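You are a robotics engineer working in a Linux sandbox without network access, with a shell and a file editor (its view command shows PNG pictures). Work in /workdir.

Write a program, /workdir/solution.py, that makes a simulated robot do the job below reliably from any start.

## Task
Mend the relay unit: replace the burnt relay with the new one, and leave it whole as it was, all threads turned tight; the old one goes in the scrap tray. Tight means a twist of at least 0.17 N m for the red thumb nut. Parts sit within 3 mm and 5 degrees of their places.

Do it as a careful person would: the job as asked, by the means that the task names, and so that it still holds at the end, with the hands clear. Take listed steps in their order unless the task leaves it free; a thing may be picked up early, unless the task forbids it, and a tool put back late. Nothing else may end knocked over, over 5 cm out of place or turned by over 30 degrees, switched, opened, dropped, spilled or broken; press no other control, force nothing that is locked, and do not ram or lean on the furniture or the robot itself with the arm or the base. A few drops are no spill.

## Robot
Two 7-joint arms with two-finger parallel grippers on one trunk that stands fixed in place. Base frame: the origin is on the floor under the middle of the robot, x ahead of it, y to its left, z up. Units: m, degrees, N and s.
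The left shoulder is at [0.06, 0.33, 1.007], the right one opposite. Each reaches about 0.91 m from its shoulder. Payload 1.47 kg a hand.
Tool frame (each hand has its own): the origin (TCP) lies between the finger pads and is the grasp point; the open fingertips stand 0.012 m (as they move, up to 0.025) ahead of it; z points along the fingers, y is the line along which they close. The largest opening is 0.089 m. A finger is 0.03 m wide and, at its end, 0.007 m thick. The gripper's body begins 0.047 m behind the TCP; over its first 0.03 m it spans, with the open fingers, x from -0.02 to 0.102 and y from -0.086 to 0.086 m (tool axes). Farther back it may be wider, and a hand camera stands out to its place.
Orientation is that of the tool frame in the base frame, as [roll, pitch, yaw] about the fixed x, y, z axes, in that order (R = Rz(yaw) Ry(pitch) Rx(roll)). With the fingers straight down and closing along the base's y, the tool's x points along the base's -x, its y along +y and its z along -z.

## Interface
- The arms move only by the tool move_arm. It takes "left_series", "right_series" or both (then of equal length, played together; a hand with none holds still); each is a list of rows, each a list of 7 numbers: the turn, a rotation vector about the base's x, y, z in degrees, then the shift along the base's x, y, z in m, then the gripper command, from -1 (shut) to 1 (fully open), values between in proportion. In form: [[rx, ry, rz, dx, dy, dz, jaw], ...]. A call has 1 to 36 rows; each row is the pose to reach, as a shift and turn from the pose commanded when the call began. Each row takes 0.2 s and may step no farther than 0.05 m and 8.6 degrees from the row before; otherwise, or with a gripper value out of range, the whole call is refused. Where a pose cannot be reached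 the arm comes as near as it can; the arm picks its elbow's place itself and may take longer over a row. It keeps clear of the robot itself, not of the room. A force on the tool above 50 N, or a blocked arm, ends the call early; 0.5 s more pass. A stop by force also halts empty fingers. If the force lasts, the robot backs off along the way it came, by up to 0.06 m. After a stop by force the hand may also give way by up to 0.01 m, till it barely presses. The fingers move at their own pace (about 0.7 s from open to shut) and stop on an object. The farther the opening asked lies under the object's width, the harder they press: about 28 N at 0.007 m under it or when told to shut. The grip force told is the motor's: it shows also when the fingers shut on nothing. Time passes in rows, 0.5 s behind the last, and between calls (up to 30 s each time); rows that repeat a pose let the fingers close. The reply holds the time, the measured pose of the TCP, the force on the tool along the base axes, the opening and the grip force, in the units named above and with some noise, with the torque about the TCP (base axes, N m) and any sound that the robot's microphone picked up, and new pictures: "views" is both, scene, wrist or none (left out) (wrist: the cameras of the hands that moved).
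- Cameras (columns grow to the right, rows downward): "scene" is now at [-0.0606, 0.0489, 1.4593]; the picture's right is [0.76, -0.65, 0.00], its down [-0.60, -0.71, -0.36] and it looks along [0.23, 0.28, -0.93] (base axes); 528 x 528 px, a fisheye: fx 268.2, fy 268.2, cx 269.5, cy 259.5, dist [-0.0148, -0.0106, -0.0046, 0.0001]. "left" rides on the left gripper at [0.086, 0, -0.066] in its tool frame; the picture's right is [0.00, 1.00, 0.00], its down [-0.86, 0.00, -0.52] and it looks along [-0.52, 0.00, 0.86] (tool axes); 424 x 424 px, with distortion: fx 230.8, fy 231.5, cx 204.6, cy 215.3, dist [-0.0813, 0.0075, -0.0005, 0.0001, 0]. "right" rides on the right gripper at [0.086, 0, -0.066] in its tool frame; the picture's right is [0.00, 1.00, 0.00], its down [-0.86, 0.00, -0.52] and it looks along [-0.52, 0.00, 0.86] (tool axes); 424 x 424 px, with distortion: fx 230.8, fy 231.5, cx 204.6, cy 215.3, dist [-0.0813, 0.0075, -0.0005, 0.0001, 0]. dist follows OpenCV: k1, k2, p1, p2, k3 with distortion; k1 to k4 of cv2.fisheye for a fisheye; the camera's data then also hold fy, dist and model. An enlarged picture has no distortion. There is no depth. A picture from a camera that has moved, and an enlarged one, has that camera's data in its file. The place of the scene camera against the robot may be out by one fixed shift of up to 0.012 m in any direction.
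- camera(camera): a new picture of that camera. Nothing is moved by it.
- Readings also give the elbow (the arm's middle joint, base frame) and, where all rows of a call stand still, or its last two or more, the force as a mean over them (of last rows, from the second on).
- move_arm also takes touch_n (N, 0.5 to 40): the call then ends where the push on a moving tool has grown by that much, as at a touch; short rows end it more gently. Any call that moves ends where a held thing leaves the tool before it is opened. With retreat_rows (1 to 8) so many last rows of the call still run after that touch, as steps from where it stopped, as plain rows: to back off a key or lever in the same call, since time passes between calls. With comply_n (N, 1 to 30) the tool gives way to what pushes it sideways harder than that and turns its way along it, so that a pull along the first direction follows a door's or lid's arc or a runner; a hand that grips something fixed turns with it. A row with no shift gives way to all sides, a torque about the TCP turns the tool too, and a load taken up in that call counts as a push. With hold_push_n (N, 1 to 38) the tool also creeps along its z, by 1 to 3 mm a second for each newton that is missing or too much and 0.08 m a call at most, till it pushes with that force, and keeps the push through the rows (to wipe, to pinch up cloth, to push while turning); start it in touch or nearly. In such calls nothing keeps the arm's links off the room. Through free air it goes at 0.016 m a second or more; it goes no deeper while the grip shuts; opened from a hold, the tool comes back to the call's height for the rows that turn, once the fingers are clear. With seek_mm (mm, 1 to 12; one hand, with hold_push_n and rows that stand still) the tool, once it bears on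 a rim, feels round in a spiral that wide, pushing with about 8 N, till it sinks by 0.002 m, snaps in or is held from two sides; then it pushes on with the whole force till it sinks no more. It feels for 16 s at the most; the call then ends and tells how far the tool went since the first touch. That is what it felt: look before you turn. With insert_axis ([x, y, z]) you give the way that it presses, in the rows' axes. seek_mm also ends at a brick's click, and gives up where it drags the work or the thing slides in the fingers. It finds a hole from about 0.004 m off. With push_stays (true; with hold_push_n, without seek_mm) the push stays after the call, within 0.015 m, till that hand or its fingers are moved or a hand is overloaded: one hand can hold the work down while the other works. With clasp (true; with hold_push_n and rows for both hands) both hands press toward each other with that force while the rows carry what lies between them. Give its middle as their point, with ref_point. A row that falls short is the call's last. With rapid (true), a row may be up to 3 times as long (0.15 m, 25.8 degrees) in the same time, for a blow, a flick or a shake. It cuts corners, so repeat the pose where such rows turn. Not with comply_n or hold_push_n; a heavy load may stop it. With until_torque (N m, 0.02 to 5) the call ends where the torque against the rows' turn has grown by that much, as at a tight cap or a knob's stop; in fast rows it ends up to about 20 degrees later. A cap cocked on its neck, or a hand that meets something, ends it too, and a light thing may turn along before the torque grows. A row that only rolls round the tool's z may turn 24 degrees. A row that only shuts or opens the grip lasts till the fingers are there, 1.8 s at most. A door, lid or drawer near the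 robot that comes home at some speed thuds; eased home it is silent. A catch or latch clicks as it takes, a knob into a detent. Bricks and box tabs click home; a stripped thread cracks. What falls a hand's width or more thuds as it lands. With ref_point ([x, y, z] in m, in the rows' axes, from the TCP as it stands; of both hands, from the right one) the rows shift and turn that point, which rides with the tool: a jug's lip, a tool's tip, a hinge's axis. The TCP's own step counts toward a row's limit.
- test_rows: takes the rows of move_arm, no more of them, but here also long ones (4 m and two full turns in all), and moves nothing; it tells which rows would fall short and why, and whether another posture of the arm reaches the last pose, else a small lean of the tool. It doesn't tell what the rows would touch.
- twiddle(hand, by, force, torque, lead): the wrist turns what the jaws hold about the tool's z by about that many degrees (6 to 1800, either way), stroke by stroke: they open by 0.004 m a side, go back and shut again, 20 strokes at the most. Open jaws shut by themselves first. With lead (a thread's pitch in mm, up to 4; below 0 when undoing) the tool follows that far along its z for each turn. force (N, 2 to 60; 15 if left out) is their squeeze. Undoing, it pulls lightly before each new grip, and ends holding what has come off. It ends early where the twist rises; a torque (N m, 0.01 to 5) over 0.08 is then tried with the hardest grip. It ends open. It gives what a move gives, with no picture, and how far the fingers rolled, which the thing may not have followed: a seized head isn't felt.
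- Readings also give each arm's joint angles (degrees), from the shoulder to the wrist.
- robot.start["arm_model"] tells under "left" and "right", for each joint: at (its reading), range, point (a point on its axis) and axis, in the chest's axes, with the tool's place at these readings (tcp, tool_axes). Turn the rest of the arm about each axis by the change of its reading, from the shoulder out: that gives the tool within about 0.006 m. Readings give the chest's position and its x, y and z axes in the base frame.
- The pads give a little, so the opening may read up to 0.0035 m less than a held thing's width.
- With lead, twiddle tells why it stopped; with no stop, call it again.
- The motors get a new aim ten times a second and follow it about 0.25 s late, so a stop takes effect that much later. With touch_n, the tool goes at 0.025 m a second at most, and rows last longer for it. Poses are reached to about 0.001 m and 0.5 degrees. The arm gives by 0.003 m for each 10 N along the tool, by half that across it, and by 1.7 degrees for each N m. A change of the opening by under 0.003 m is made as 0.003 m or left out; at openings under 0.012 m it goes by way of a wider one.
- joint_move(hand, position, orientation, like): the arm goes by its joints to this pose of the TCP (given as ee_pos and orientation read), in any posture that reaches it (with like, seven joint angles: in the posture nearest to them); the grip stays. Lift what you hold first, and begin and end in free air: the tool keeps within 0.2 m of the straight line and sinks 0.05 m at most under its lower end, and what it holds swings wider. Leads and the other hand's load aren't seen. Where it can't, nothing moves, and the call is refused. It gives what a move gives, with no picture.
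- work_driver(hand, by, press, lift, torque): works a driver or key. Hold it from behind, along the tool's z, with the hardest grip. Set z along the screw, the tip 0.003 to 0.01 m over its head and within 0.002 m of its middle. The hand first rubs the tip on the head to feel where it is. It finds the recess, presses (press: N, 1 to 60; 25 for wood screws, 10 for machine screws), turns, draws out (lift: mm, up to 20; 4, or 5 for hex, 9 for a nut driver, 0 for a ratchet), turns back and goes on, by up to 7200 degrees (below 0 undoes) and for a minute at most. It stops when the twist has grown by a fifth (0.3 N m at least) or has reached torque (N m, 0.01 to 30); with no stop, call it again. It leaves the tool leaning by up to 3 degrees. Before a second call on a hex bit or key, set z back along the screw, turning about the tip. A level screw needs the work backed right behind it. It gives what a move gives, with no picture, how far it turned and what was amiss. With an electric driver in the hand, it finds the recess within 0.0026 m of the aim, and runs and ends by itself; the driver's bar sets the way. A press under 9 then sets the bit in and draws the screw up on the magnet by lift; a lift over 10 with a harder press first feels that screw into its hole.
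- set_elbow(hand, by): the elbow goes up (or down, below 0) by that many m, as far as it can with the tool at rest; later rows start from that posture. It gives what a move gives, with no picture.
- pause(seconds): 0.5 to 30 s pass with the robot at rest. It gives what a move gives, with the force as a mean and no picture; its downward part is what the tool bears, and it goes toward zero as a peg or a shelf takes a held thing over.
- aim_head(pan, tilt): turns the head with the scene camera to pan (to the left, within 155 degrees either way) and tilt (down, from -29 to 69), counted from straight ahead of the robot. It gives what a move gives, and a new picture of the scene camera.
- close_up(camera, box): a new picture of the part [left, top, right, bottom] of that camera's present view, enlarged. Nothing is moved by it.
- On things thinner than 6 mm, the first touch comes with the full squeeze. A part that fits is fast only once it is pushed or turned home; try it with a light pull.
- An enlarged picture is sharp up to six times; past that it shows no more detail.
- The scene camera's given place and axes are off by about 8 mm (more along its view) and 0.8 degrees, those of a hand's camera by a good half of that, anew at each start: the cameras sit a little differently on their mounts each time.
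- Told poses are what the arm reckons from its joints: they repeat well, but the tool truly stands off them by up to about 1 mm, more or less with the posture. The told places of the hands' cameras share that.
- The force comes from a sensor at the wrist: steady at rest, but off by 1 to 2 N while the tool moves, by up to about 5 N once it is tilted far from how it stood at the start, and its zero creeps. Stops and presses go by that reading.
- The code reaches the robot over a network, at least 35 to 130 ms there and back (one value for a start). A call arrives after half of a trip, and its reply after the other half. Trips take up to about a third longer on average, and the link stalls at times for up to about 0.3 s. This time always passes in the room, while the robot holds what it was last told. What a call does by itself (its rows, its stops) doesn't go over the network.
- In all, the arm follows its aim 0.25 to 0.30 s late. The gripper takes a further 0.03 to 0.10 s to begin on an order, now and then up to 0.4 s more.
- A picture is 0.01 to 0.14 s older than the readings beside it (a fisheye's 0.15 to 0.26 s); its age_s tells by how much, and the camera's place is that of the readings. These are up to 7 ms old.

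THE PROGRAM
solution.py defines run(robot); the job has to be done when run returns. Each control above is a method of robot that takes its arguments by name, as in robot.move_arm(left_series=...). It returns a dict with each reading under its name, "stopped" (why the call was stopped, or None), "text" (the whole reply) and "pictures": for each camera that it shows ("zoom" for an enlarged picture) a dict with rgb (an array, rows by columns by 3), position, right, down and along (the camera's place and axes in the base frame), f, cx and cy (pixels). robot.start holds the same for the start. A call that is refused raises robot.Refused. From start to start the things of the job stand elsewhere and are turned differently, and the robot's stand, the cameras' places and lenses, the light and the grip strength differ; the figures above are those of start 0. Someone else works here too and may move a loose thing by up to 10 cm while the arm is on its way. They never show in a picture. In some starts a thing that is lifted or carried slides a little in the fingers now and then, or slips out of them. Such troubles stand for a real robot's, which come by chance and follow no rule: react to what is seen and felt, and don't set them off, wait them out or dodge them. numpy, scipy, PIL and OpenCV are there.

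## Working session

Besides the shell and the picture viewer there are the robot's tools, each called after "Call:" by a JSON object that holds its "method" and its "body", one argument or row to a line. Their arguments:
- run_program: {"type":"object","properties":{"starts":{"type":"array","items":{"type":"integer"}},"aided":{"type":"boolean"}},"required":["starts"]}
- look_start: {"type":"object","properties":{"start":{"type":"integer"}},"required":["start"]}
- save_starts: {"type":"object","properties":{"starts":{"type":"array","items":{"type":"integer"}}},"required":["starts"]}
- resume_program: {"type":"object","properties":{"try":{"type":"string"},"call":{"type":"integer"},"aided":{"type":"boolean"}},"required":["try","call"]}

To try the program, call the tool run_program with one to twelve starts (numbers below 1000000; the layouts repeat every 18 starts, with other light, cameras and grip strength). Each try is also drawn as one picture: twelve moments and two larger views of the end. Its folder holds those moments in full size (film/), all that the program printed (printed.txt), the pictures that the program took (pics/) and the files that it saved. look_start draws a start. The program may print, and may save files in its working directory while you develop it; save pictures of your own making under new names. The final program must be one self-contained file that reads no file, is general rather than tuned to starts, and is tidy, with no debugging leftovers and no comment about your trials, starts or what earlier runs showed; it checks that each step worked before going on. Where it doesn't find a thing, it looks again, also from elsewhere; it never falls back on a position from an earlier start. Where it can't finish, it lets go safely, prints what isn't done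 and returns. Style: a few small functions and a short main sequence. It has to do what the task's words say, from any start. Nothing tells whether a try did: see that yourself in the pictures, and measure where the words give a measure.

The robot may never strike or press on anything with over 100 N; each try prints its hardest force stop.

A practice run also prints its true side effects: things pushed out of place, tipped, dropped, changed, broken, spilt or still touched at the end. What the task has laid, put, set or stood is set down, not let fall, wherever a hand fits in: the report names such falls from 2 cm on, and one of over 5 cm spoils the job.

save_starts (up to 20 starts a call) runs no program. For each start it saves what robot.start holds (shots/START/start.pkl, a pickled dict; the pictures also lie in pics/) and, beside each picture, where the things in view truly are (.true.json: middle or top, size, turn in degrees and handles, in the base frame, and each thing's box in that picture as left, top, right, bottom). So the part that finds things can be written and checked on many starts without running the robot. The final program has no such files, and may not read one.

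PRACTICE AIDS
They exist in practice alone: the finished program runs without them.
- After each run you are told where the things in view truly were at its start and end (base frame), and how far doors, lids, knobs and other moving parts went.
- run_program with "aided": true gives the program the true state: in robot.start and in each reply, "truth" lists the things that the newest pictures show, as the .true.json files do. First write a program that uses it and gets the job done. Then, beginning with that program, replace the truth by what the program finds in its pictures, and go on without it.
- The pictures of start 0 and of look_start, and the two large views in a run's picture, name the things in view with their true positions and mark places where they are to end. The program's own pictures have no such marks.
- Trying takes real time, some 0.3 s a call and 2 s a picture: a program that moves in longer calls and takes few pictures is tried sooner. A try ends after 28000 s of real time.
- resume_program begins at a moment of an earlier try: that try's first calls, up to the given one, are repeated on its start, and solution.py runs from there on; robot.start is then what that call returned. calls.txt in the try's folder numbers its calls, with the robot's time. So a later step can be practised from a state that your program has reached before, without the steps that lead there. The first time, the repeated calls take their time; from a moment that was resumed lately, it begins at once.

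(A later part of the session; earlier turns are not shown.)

View /workdir/dev/m_scene0.png

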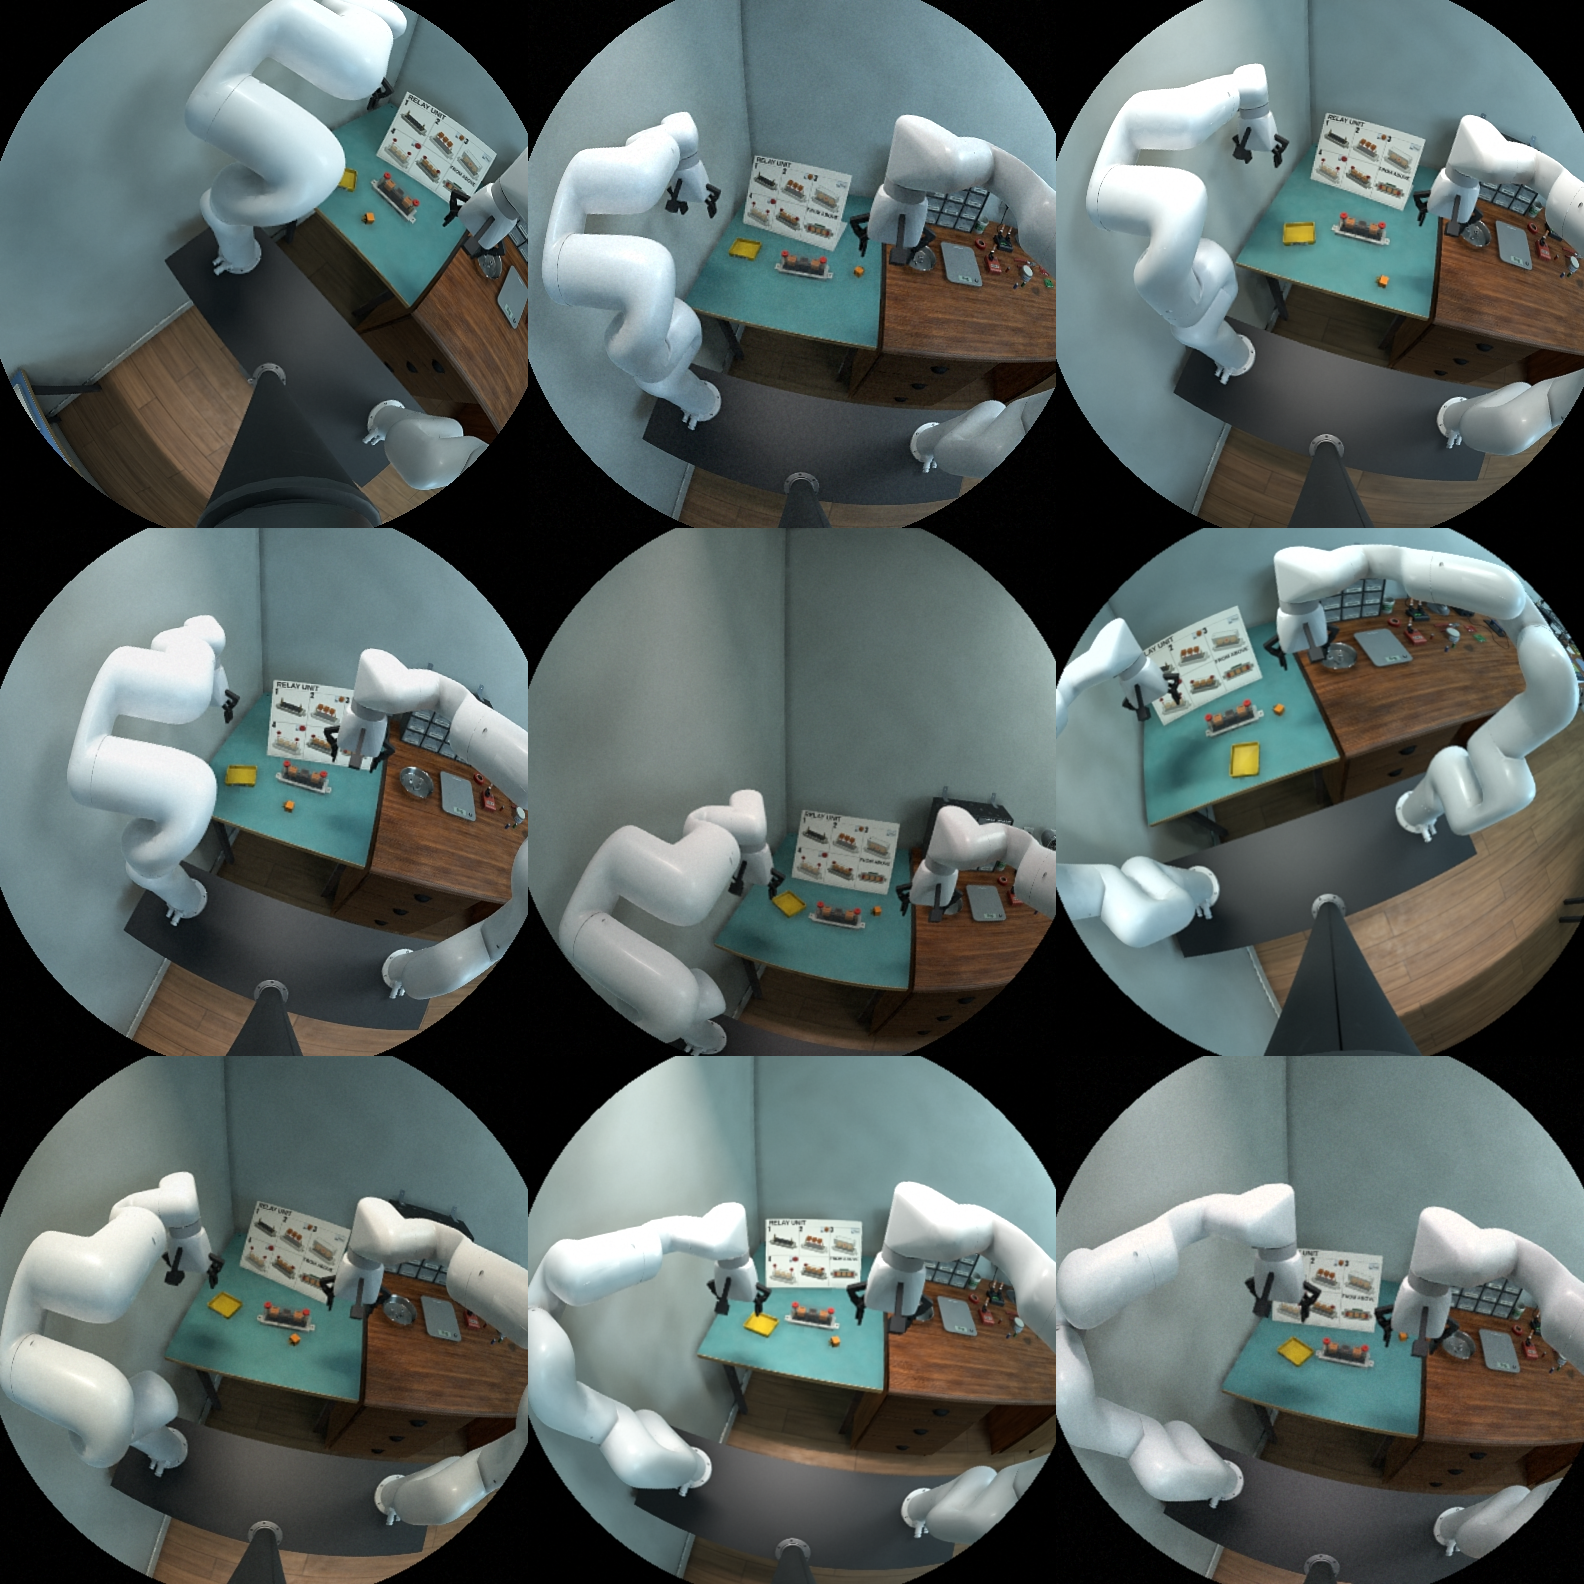

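View /workdir/dev/m_left0.png

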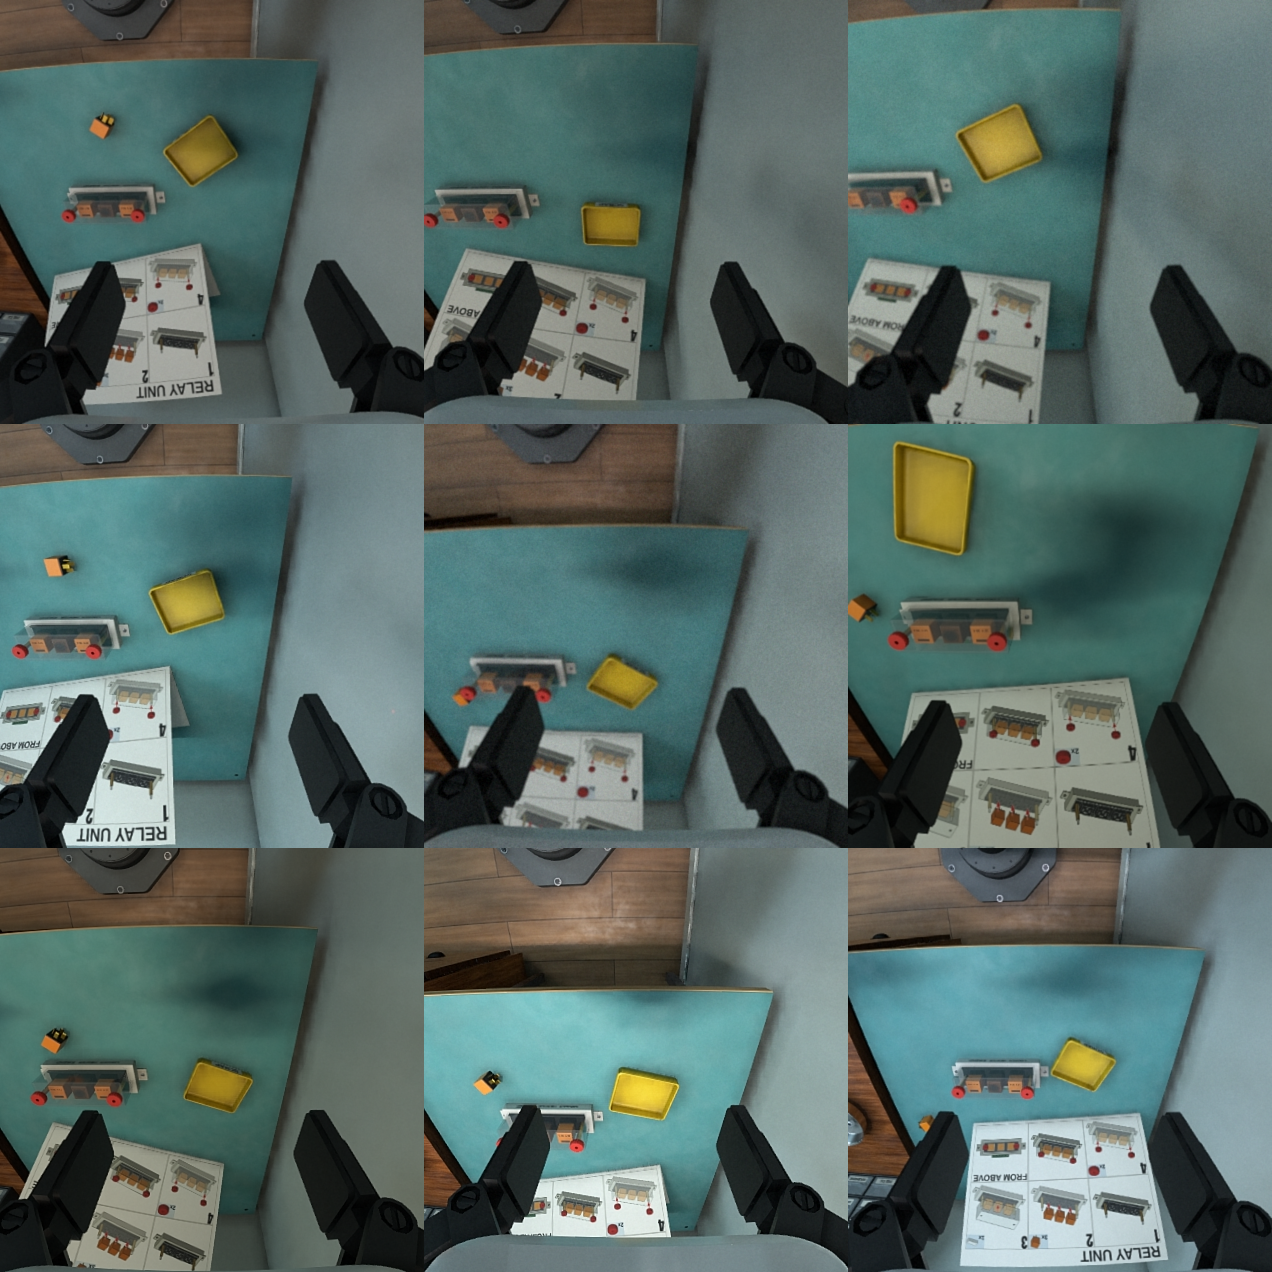

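View /workdir/dev/m_right1.png

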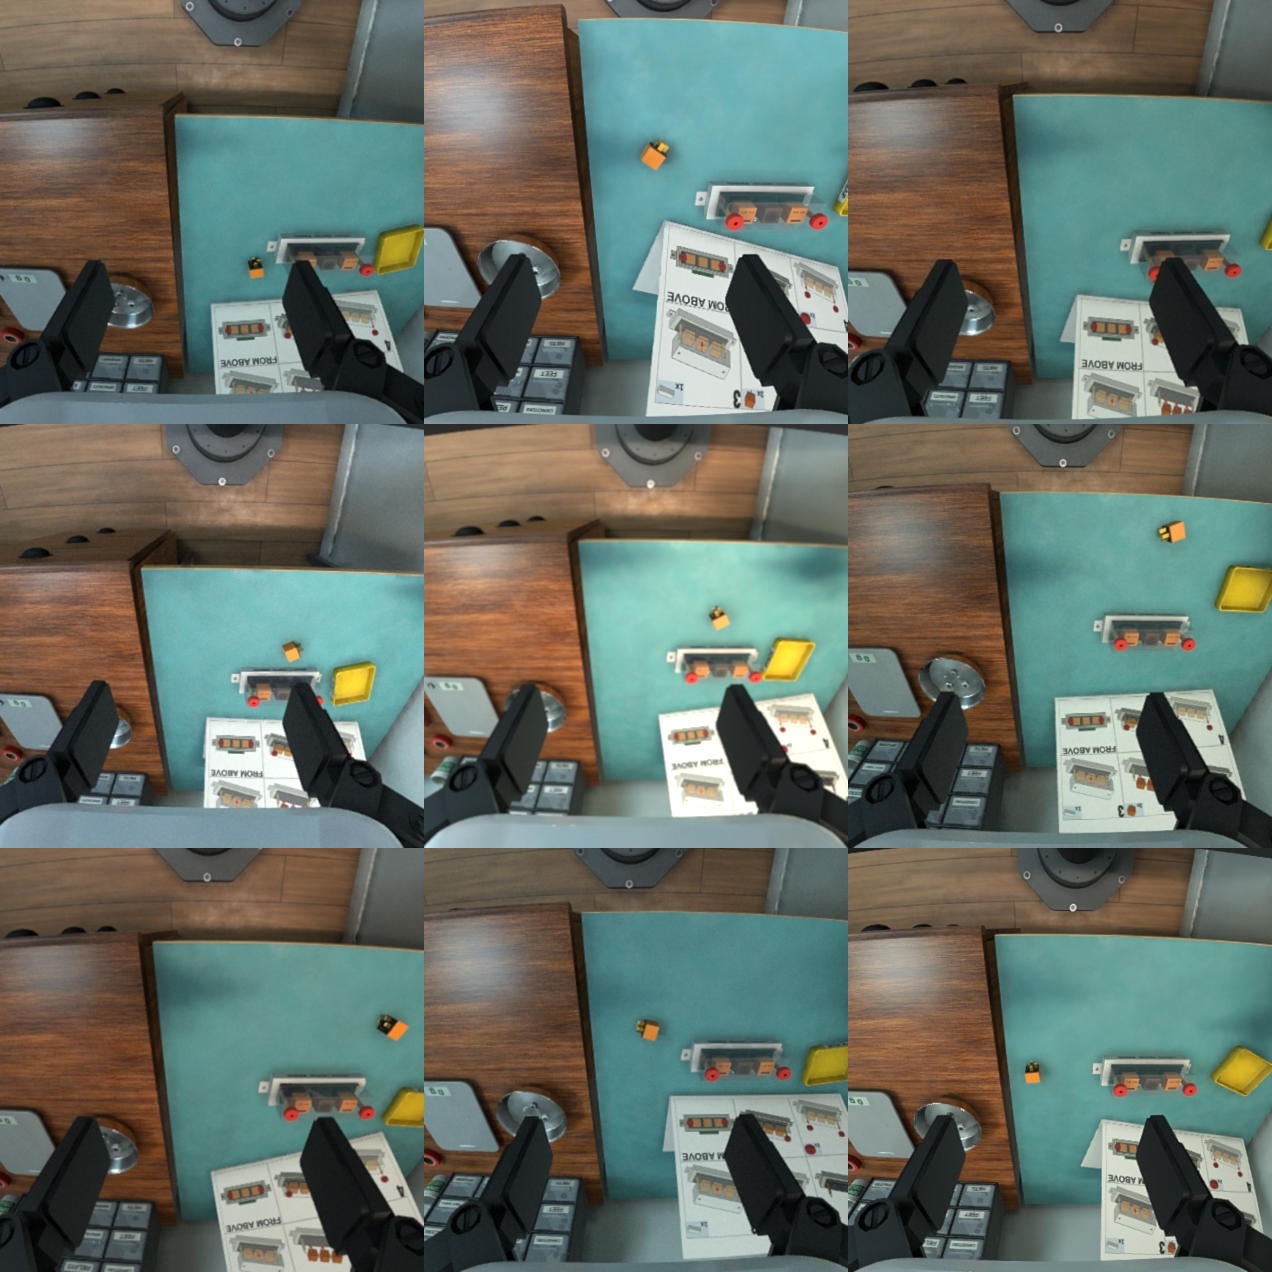

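```bash
cd /workdir; cat > dev/lib.py <<'EOF'
import numpy as np, cv2
from scipy.spatial.transform import Rotation as Rot
from PIL import Image
def save(r,name,cam='zoom'):
    import pickle
    p=r['pictures'][cam]
    Image.fromarray(p['rgb']).save(name+'.png')
    pickle.dump(p,open(name+'.pkl','wb'))
def down(yaw=0): return Rot.from_euler('z',yaw,degrees=True)*Rot.from_euler('xyz',[180,0,180],degrees=True)
class Arm:
    def __init__(s,robot,side):
        s.robot=robot; s.side=side; s.read(robot.start); s.p=s.pos.copy(); s.R=s.rot; s.jaw=1
    def read(s,r):
        s.r=r; s.pos=np.array(r[s.side+'_ee_pos']); s.rot=Rot.from_euler('xyz',r[s.side+'_orientation'],degrees=True)
    def go(s,p=None,R=None,jaw=None,step=0.04,**kw):
        p=s.p if p is None else np.array(p,float); R=s.R if R is None else R; jaw=s.jaw if jaw is None else jaw
        rv=(R*s.R.inv()).as_rotvec(degrees=True); d=p-s.p
        n=int(max(1,np.ceil(np.linalg.norm(d)/step),np.ceil(np.linalg.norm(rv)/8)))
        rows=[[*(rv*k/n),*(d*k/n),jaw] for k in range(1,n+1)]
        r=s.robot.move_arm(**{s.side+'_series':[[float(x) for x in w] for w in rows]},**kw)
        s.read(r); s.p=p; s.R=R; s.jaw=jaw
        if r['stopped']: s.p=s.pos.copy()
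        return r
EOF
cat dev/lib.py > solution.py; cat >> solution.py <<'EOF'
def run(robot):
    L=Arm(robot,'left'); R=Arm(robot,'right')
    r=robot.aim_head(pan=12,tilt=45); save(r,'head','scene'); print(r['text'])
    r=R.go([0.39,-0.25,1.06]); print(r['text'])
    r=robot.camera(camera='scene'); save(r,'head2','scene')
    r=robot.close_up(camera='scene',box=[210,150,340,280]); save(r,'card'); print(r['text'])
    print({k:v for k,v in r['pictures']['zoom'].items() if k!='rgb'})
    r=L.go([0.62,0.15,1.0],views='wrist'); save(r,'l1','left')
    r=robot.close_up(camera='left',box=[100,200,320,420]); save(r,'card2')
    r=L.go([0.58,0.15,0.87],views='wrist'); save(r,'l2','left')
    r=robot.close_up(camera='left',box=[60,60,360,360]); save(r,'unit')
    r=robot.close_up(camera='left',box=[150,160,260,270]); save(r,'unit2')
    r=L.go([0.47,0.16,0.87],views='wrist')
    r=L.go([0.47,0.16,0.80],views='wrist'); save(r,'l3','left')
    r=robot.close_up(camera='left',box=[140,100,280,240]); save(r,'rel')
    print(r['text'])
    print({k:v for k,v in r['pictures']['zoom'].items() if k!='rgb'})
    print(r.keys())
    r=L.go([0.47,0.16,0.95]);print(r)
EOF
```

```text
(no output)
```

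Call:
{"method": "run_program", "body": {
  "starts": [0],
  "aided": true
}}

```text
start 0: the program ran to its end; ended at 12 s after 13 calls; force stops 0; side effects: none; picture: runs/002_start0/film.png
truly, at the start (base frame, m): clear relay cover middle [0.6, 0.15, 0.783], turned -90.0 degrees; relay middle [0.6, 0.192, 0.782], turned -90.0 degrees; relay middle [0.448, 0.162, 0.754], turned 144.0 degrees; relay middle [0.6, 0.108, 0.782], turned -90.0 degrees; red thumb nut middle [0.6, 0.217, 0.814], turned -90.0 degrees; red thumb nut middle [0.6, 0.083, 0.814], turned -90.0 degrees; burnt relay middle [0.6, 0.15, 0.782], turned -90.0 degrees; switcher scrap top [0.502, 0.334, 0.744], turned -55.0 degrees; scrap tray middle [0.502, 0.334, 0.751], turned -55.0 degrees
truly, at the end (base frame, m): clear relay cover middle [0.6, 0.15, 0.783], turned -90.0 degrees; relay middle [0.6, 0.192, 0.782], turned -90.0 degrees; relay middle [0.448, 0.162, 0.754], turned 144.0 degrees; relay middle [0.6, 0.108, 0.782], turned -90.0 degrees; red thumb nut middle [0.6, 0.217, 0.814], turned -90.0 degrees; red thumb nut middle [0.6, 0.083, 0.814], turned -90.0 degrees; burnt relay middle [0.6, 0.15, 0.782], turned -90.0 degrees; switcher scrap top [0.502, 0.334, 0.744], turned -55.0 degrees; scrap tray middle [0.502, 0.334, 0.751], turned -55.0 degrees; relay unit leaflet middle [0.871, 0.153, 0.873], turned -74.0 degrees; wing nut middle [0.702, -0.27, 0.784], turned -90.0 degrees; steel parts dish middle [0.72, -0.27, 0.781], turned -90.0 degrees; nut middle [0.738, -0.25, 0.778], turned -80.0 degrees
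8, 'left_grasp_force': 0.0, 'left_joint angles': [-70.8, -43.0, 77.6, 121.1, 43.5, 75.2, 169.0], 'left_elbow': [0.0451, 0.1319, 1.229], 'right_ee_pos': [0.3898, -0.2498, 1.0601], 'right_orientation': [180.0, 0.1, 179.9], 'right_contact_force': [-0.1, 0.0, 0.1], 'right_wrist_torque': [0.0, -0.01, -0.01], 'right_finger_gap': 0.0888, 'right_grasp_force': 0.1, 'right_joint angles': [27.3, -27.9, -10.7, 127.5, -5.0, 79.9, -161.2], 'right_elbow': [-0.0171, -0.381, 1.29], "left joints allow a turn about the tool's z of": [360.0, -20.0], 'chest position': [-0.0001, 0.0002, 1.007], 'chest axes': [[1.0, 0.0, 0.0], [0.0, 1.0, -0.0001], [0.0, 0.0001, 1.0]], 'head pan, tilt': [12.0, 45.1], 'truth': [{'name': 'clear relay cover', 'centre': [0.6, 0.15, 0.783], 'size': [0.156, 0.052, 0.047], 'yaw': -90.0, 'tilt': 0, 'foot_top_z': [0.76, 0.807]}, {'name': 'relay', 'centre': [0.6, 0.192, 0.782], 'size': [0.028, 0.028, 0.037], 'yaw': -90.0, 'tilt': 0, 'foot_top_z': [0.763, 0.8]}, {'name': 'relay', 'centre': [0.448, 0.162, 0.754], 'size': [0.028, 0.028, 0.037], 'yaw': 144.0, 'tilt': 90, 'foot_top_z': [0.74, 0.768]}, {'name': 'relay', 'centre': [0.6, 0.108, 0.782], 'size': [0.028, 0.028, 0.037], 'yaw': -90.0, 'tilt': 0, 'foot_top_z': [0.763, 0.8]}, {'name': 'red thumb nut', 'centre': [0.6, 0.217, 0.814], 'size': [0.025, 0.024, 0.014], 'yaw': -90.0, 'tilt': 0, 'foot_top_z': [0.807, 0.821]}, {'name': 'red thumb nut', 'centre': [0.6, 0.083, 0.814], 'size': [0.025, 0.024, 0.014], 'yaw': -90.0, 'tilt': 0, 'foot_top_z': [0.807, 0.821]}, {'name': 'burnt relay', 'centre': [0.6, 0.15, 0.782], 'size': [0.028, 0.028, 0.037], 'yaw': -90.0, 'tilt': 0, 'foot_top_z': [0.763, 0.8]}, {'name': 'switcher scrap', 'top': [0.502, 0.334, 0.744], 'size': [0.104, 0.084], 'yaw': -55.0}, {'name': 'scrap tray', 'centre':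 [0.502, 0.334, 0.751], 'size': [0.11, 0.09, 0.022], 'yaw': -55.0, 'tilt': 0, 'foot_top_z': [0.74, 0.762]}, {'name': 'relay unit leaflet', 'centre': [0.871, 0.153, 0.873], 'size': [0.42, 0.193, 0.265], 'yaw': -74.0, 'tilt': 0, 'foot_top_z': [0.74, 1.005]}, {'name': 'wing nut', 'centre': [0.702, -0.27, 0.784], 'size': [0.038, 0.012, 0.019], 'yaw': -90.0, 'tilt': 0, 'foot_top_z': [0.774, 0.793]}, {'name': 'steel parts dish', 'centre': [0.72, -0.27, 0.781], 'size': [0.15, 0.146, 0.042], 'yaw': -90.0, 'tilt': 0, 'foot_top_z': [0.76, 0.802]}, {'name': 'nut', 'centre': [0.738, -0.25, 0.778], 'size': [0.019, 0.016, 0.008], 'yaw': -80.0, 'tilt': 0, 'foot_top_z': [0.774, 0.782]}], 'pictures': {}}
```

```bash
cd /workdir; ls -R runs/002_start0; cut -c1-600 runs/002_start0/printed.txt | head -120; cat runs/002_start0/calls.txt | cut -c1-200
```

```text
runs/002_start0:
calls.txt
card.pkl
card.png
card2.pkl
card2.png
film
film.png
head.pkl
head.png
head2.pkl
head2.png
l1.pkl
l1.png
l2.pkl
l2.png
l3.pkl
l3.png
pics
printed.txt
rel.pkl
rel.png
solution.py
unit.pkl
unit.png
unit2.pkl
unit2.png

runs/002_start0/film:
00_0s.png
01_0s.png
02_1s.png
03_1s.png
04_1s.png
05_3s.png
06_3s.png
07_10s.png
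08_10s.png
09_10s.png
10_12s.png
11_12s.png

runs/002_start0/pics:
000_left.json
000_left.png
000_right.json
000_right.png
000_scene.json
000_scene.png
001_scene.json
001_scene.png
003_scene.json
003_scene.png
004_zoom.json
004_zoom.png
005_left.json
005_left.png
006_zoom.json
006_zoom.png
007_left.json
007_left.png
008_zoom.json
008_zoom.png
009_zoom.json
009_zoom.png
010_left.json
010_left.png
012_left.json
012_left.png
013_zoom.json
013_zoom.png
t: 1.5
left_ee_pos: [0.4631, 0.3487, 1.1141]
left_orientation: [-180.0, 0.0, 180.0]
left_contact_force: [0.2, 0.2, -0.2]
left_wrist_torque: [-0.03, 0.03, 0.0]
left_finger_gap: 0.0888
left_grasp_force: 0.1
left_joint angles: [-77.8, -31.2, 55.0, 105.9, 25.1, 92.9, 154.2]
left_elbow: [0.0749, 0.1979, 1.273]
right_ee_pos: [0.3874, -0.0555, 1.0615]
right_orientation: [179.9, 0.1, -180.0]
right_contact_force: [0.0, -0.1, 0.1]
right_wrist_torque: [0.01, 0.0, 0.0]
right_finger_gap: 0.0888
right_grasp_force: 0.2
right_joint angles: [35.7, -10.2, 3.9, 112.4, 0.7, 77.7, -140.6]
right_elbow: [0.0579, -0.327, 1.305]
chest position: [-0.0001, 0.0001, 1.007]
chest axes: [[1.0, 0.0, 0.0], [0.0, 1.0, 0.0], [0.0, 0.0, 1.0]]
head pan, tilt: [12.0, 45.1]
t: 3.2
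left_ee_pos: [0.4633, 0.3487, 1.1141]
left_orientation: [-180.0, 0.0, 180.0]
left_contact_force: [0.4, -0.1, -0.4]
left_wrist_torque: [0.01, 0.06, 0.0]
left_finger_gap: 0.0888
left_grasp_force: 0.1
left_joint angles: [-77.8, -31.1, 55.0, 105.9, 25.1, 92.9, 154.3]
left_elbow: [0.0749, 0.1979, 1.273]
right_ee_pos: [0.3902, -0.2503, 1.0601]
right_orientation: [179.8, 0.1, -180.0]
right_contact_force: [0.5, 0.4, 0.1]
right_wrist_torque: [-0.07, 0.06, 0.01]
right_finger_gap: 0.0888
right_grasp_force: 0.1
right_joint angles: [27.3, -27.9, -10.8, 127.5, -5.0, 79.8, -161.4]
right_elbow: [-0.017, -0.381, 1.2902]
right joints allow a turn about the tool's z of: [360.0, -90.0]
chest position: [0.0, 0.0001, 1.007]
chest axes: [[1.0, 0.0, -0.0001], [0.0, 1.0, 0.0], [0.0001, 0.0, 1.0]]
head pan, tilt: [12.0, 45.1]
3.73 times; it has an f, cx and cy of its own
{'position': array([-0.0069,  0.0201,  1.4931]), 'right': array([ 0.2075, -0.9782,  0.    ]), 'down': array([-0.6924, -0.1469, -0.7064]), 'along': array([ 0.6911,  0.1466, -0.7078]), 'f': 1000.7, 'cx': 240.5, 'cy': 447.6, 'age_s': 0.243}
2.95 times; it has an f, cx and cy of its own
{'position': array([0.383 , 0.1587, 0.8664]), 'right': array([ 1.5e-03,  1.0e+00, -2.0e-04]), 'down': array([ 0.8557, -0.0012,  0.5174]), 'along': array([ 0.5174, -0.0009, -0.8557]), 'f': 679.8, 'cx': 195.4, 'cy': 349.5, 'age_s': 0.109}
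dict_keys(['stopped', 'text', '2.95 times; it has an f, cx and cy of its own', 'truth', 'pictures'])
{'stopped': None, 'text': "t: 12.4\nleft_ee_pos: [0.4704, 0.1602, 0.9505]\nleft_orientation: [-180.0, 0.2, 180.0]\nleft_contact_force: [0.0, 0.4, -0.3]\nleft_wrist_torque: [-0.03, 0.0, 0.0]\nleft_finger_gap: 0.0888\nleft_grasp_force: 0.0\nleft_joint angles: [-70.8, -43.0, 77.6, 121.1, 43.5, 75.2, 169.0]\nleft_elbow: [0.0451, 0.1319, 1.229]\nright_ee_pos: [0.3898, -0.2498, 1.0601]\nright_orientation: [180.0, 0.1, 179.9]\nright_contact_force: [-0.1, 0.0, 0.1]\nright_wrist_torque: [0.0, -0.01, -0.01]\nright_finger_gap: 0.0888\nright_grasp_force: 0.1\nright_joint angles: [27.3, -27.9, -10.7, 127.5
1 1.5 s aim_head
2 3.2 s move_arm
3 3.3 s camera
4 3.5 s close_up
5 5.7 s move_arm
6 5.9 s close_up
7 7.3 s move_arm
8 7.5 s close_up
9 7.7 s close_up
10 9.8 s move_arm
11 10.8 s move_arm
12 10.9 s close_up
13 12.4 s move_arm
```

```bash
cd /workdir; cat > dev/mont.py <<'EOF'
import sys
from PIL import Image, ImageDraw
out=sys.argv[1]; cols=int(sys.argv[2]); size=int(sys.argv[3]); fs=sys.argv[4:]
rows=(len(fs)+cols-1)//cols
M=Image.new('RGB',(cols*size,rows*size))
for i,f in enumerate(fs):
    im=Image.open(f).convert('RGB'); s=size/max(im.size); im=im.resize((int(im.size[0]*s),int(im.size[1]*s)),Image.LANCZOS)
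    ImageDraw.Draw(im).text((2,2),'/'.join(f.split('/')[-3:]).replace('runs/','').replace('/pics',''),fill=(255,255,0))
    M.paste(im,((i%cols)*size,(i//cols)*size))
M.save(out)
EOF
d=runs/002_start0; python3 dev/mont.py dev/m.png 3 560 $d/card.png $d/card2.png $d/unit.png $d/unit2.png $d/rel.png $d/l3.png; python3 -c "
from PIL import Image
print(Image.open('$d/card.png').size,Image.open('$d/rel.png').size)"
```

```text
(528, 528) (424, 424)
```

View /workdir/dev/m.png

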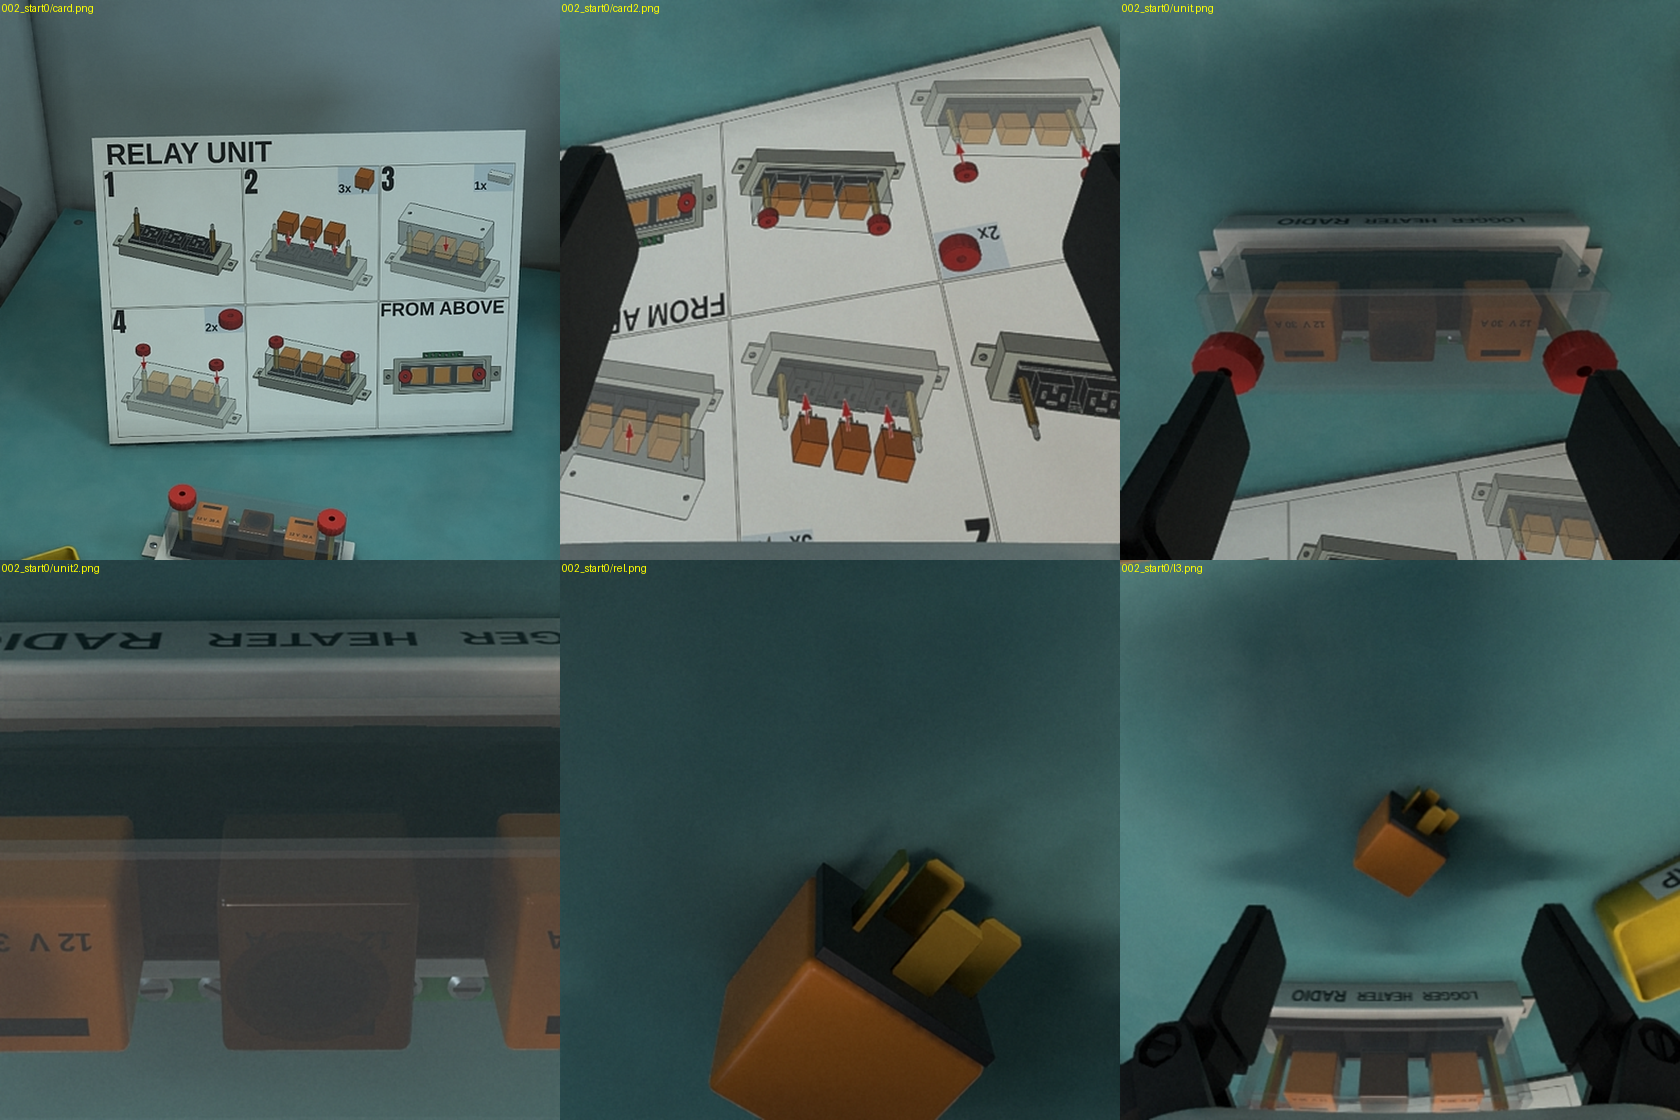

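```bash
cd /workdir; cat > dev/lib.py <<'EOF'
import numpy as np, cv2
from scipy.spatial.transform import Rotation as Rot
from PIL import Image
def save(r,name,cam='zoom'):
    import pickle
    p=r['pictures'][cam]
    Image.fromarray(p['rgb']).save(name+'.png')
    pickle.dump((p,{k:v for k,v in r.items() if k!='pictures'}),open(name+'.pkl','wb'))
def down(yaw=0,tilt=0): return Rot.from_euler('z',yaw,degrees=True)*Rot.from_euler('xyz',[180,0,180],degrees=True)*Rot.from_euler('y',tilt,degrees=True)
def J(g): return max(-1,min(1,g/0.0889*2-1))
SKIP=('chest','head','elbow','t: ')
class Arm:
    def __init__(s,robot,side):
        s.robot=robot; s.side=side; s.read(robot.start); s.p=s.pos.copy(); s.R=s.rot; s.jaw=1
    def read(s,r):
        s.r=r; s.pos=np.array(r[s.side+'_ee_pos']); s.rot=Rot.from_euler('xyz',r[s.side+'_orientation'],degrees=True)
    def sync(s,r):
        s.read(r); s.p=s.pos.copy(); s.R=s.rot
    def show(s,tag):
        r=s.r; other='right' if s.side=='left' else 'left'
        print('--',tag,'t',r['t'],'stopped',r['stopped'],'|',' | '.join(l.replace(s.side+'_','') for l in r['text'].split('\n') if not l.startswith(other) and not l.startswith(SKIP) and 'elbow' not in l))
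    def go(s,p=None,R=None,jaw=None,step=0.04,hold=0,**kw):
        p=s.p if p is None else np.array(p,float); R=s.R if R is None else R; jaw=s.jaw if jaw is None else jaw
        rv=(R*s.R.inv()).as_rotvec(degrees=True); d=p-s.p
        n=int(max(1,np.ceil(np.linalg.norm(d)/step),np.ceil(np.linalg.norm(rv)/8)))
        rows=[[*(rv*k/n),*(d*k/n),jaw] for k in range(1,n+1)]
        rows+=[rows[-1]]*hold
        r=s.robot.move_arm(**{s.side+'_series':[[float(x) for x in w] for w in rows]},**kw)
        s.read(r); s.p=p; s.R=R; s.jaw=jaw
        if r['stopped']: s.p=s.pos.copy(); s.R=s.rot
        return r
    def zoom(s,name,P,half=60):
        Rm=s.rot.as_matrix(); c=s.pos+Rm@[0.086,0,-0.066]
        v=Rm.T@(np.array(P)-c); x=v[1]; y=v@[-0.856,0,-0.517]; z=v@[-0.517,0,0.856]
        u=np.clip(205+231*x/z,half,424-half); w=np.clip(215+231*y/z,half,424-half)
        r=s.robot.close_up(camera=s.side,box=[int(u-half),int(w-half),int(u+half),int(w+half)])
        r['pose']=(s.pos,s.rot.as_matrix())
        save(r,name); return r
def tr(r,*names):
    for t in r.get('truth',[]):
        if any(n in t['name'] for n in names): print('     truth',t['name'],t.get('centre'),t.get('yaw'),t.get('tilt'))
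EOF
cat dev/lib.py > solution.py; cat >> solution.py <<'EOF'
def run(robot):
    L=Arm(robot,'left'); R=Arm(robot,'right')
    robot.aim_head(pan=12,tilt=45)
    R.go([0.39,-0.25,1.06])
    L.go([0.45,0.05,0.9],down(-90)); L.show('above')
    for g in [0.089,0.07,0.052,0.04,0.028,0.02,0.0]:
        L.go([0.45,0.05,0.775],jaw=J(g),hold=3)
        L.go([0.45,0.05,0.745],step=0.002,touch_n=2); L.show(f'touch {g}')
        L.sync(robot.pause(seconds=0.5)); L.show('pause')
    L.go([0.45,0.05,0.88],jaw=J(0.04))
    for i,(y,park) in enumerate([(0.083,[0.50,0.0]),(0.217,[0.45,0.0])]):
        L.go([0.6,y,0.88],down(-90),jaw=J(0.04))
        L.go([0.6,y,0.833]); L.show('at nut'); L.zoom(f'nut{i}a',[0.6,y,0.815])
        for k in range(4):
            r=robot.twiddle(hand='left',by=-1800,lead=-0.8); L.sync(r); L.show('twiddle')
            r=L.zoom(f'nut{i}b{k}',[0.6,y,0.815]); tr(r,'thumb')
            if L.r['left_grasp_force']>3: break
        L.jaw=-1
        L.go(L.p+[0,0,0.03]); L.show('lift'); L.zoom(f'nut{i}c',[0.6,y,0.815],100)
        L.go([*park,0.87],down(-90))
        L.go([*park,0.78]); L.go([*park,0.755],step=0.002,touch_n=2); L.show('set')
        L.go(jaw=J(0.045),hold=2); L.go([*park,0.88]); r=L.zoom(f'nut{i}d',[*park,0.75]); tr(r,'thumb')
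EOF
```

```text
(no output)
```

Call:
{"method": "run_program", "body": {
  "starts": [0],
  "aided": true
}}

```text
start 0: the program ran to its end; ended at 416 s after 59 calls; force stops 0; side effects: none; picture: runs/003_start0/film.png
truly, at the start (base frame, m): clear relay cover middle [0.6, 0.15, 0.783], turned -90.0 degrees; relay middle [0.6, 0.192, 0.782], turned -90.0 degrees; relay middle [0.448, 0.162, 0.754], turned 144.0 degrees; relay middle [0.6, 0.108, 0.782], turned -90.0 degrees; red thumb nut middle [0.6, 0.217, 0.814], turned -90.0 degrees; red thumb nut middle [0.6, 0.083, 0.814], turned -90.0 degrees; burnt relay middle [0.6, 0.15, 0.782], turned -90.0 degrees; switcher scrap top [0.502, 0.334, 0.744], turned -55.0 degrees; scrap tray middle [0.502, 0.334, 0.751], turned -55.0 degrees
truly, at the end (base frame, m): clear relay cover middle [0.6, 0.15, 0.784], turned -90.0 degrees; relay middle [0.6, 0.192, 0.782], turned -90.0 degrees; relay middle [0.448, 0.162, 0.754], turned 144.0 degrees; relay middle [0.6, 0.108, 0.782], turned -90.0 degrees; red thumb nut middle [0.45, 0.0, 0.747], turned -90.0 degrees; red thumb nut middle [0.5, 0.0, 0.747], turned -90.0 degrees; burnt relay middle [0.6, 0.15, 0.782], turned -90.0 degrees; switcher scrap top [0.502, 0.334, 0.744], turned -55.0 degrees; scrap tray middle [0.502, 0.334, 0.751], turned -55.0 degrees; wing nut middle [0.702, -0.27, 0.784], turned -90.0 degrees; nut middle [0.738, -0.25, 0.778], turned -80.0 degrees; steel parts dish middle [0.72, -0.27, 0.781], turned -90.0 degrees; nut middle [0.74, -0.29, 0.778], turned -50.0 degrees; relay unit leaflet middle [0.871, 0.153, 0.873], turned -74.0 degrees
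truly, parts that move: top left desk drawer slides from 0 (shut) to 330 (open) mm: 0 at the start, 0 to 0 on the way, 0 at the end
 stopped None | ee_pos: [0.6004, 0.2173, 0.8352] | orientation: [-179.7, 0.7, 179.8] | contact_force: [-0.1, -0.1, -0.5] | mean force: [0.18, -0.11, -0.32] | wrist_torque: [0.01, -0.01, -0.01] | finger_gap: 0.0356 | grasp_force: 0.1 | joint angles: [-108.2, -66.6, 96.5, 102.9, 68.9, 78.7, 152.1] | fingers rolled: -990.0 | strokes: 7
     truth red thumb nut [0.6, 0.217, 0.816] 180.0 0
     truth red thumb nut [0.5, 0.0, 0.747] -90.0 0
-- twiddle t 375.8 stopped None | ee_pos: [0.6003, 0.2172, 0.8381] | orientation: [179.9, 0.7, 179.7] | contact_force: [0.4, 0.4, -0.4] | mean force: [0.25, 0.18, -0.33] | wrist_torque: [-0.06, 0.06, 0.0] | finger_gap: 0.0356 | grasp_force: 0.0 | joint angles: [-107.9, -66.3, 96.3, 102.9, 68.1, 78.5, 152.3] | fingers rolled: -900.0 | strokes: 6
     truth red thumb nut [0.6, 0.217, 0.818] -1.0 0
     truth red thumb nut [0.5, 0.0, 0.747] -90.0 0
-- twiddle t 405.5 stopped it has come off its thread and is still held | ee_pos: [0.6004, 0.2164, 0.8445] | orientation: [179.4, 0.7, 179.4] | contact_force: [0.3, 0.1, -0.7] | wrist_torque: [-0.02, 0.05, 0.0] | finger_gap: 0.0235 | grasp_force: 27.6 | joint angles: [-107.7, -66.1, 95.7, 102.4, 67.3, 79.1, 152.6] | fingers rolled: -360.0 | strokes: 3 | stopped: it has come off its thread and is still held
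     truth red thumb nut [0.6, 0.216, 0.825] -1.0 1
     truth red thumb nut [0.5, 0.0, 0.747] -90.0 0
-- lift t 406.4 stopped None | ee_pos: [0.5997, 0.2161, 0.8743] | orientation: [179.4, 0.6, 179.4] | contact_force: [0.3, 0.0, -0.6] | wrist_torque: [0.0, 0.05, -0.01] | finger_gap: 0.0235 | grasp_force: 27.8 | joint angles: [-107.3, -64.1, 93.1, 101.1, 64.7, 81.6, 153.4] | left joints allow a turn about the tool's z of: [360.0, -20.0]
-- set t 413.1 stopped stopped in row 9 (left hand): the force on the tool changed by as much as was asked; the commanded pose now lies on the row's line, as far along as the tool got | ee_pos: [0.4498, 0.0001, 0.7665] | orientation: [-180.0, -0.1, 90.0] | contact_force: [0.4, -0.1, -0.3] | wrist_torque: [0.0, 0.04, -0.01] | finger_gap: 0.0235 | grasp_force: 27.6 | joint angles: [-77.3, -60.8, 107.4, 113.8, 67.7, 64.2, 88.7] | left joints allow a turn about the tool's z of: [300.0, -90.0] | stopped in row 9 (left hand): the force on the tool changed by as much as was asked; the commanded pose now lies on the row's line, as far along as the tool got
     truth red thumb nut [0.45, 0.0, 0.747] -90.0 0
     truth red thumb nut [0.5, 0.0, 0.747] -90.0 0
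```

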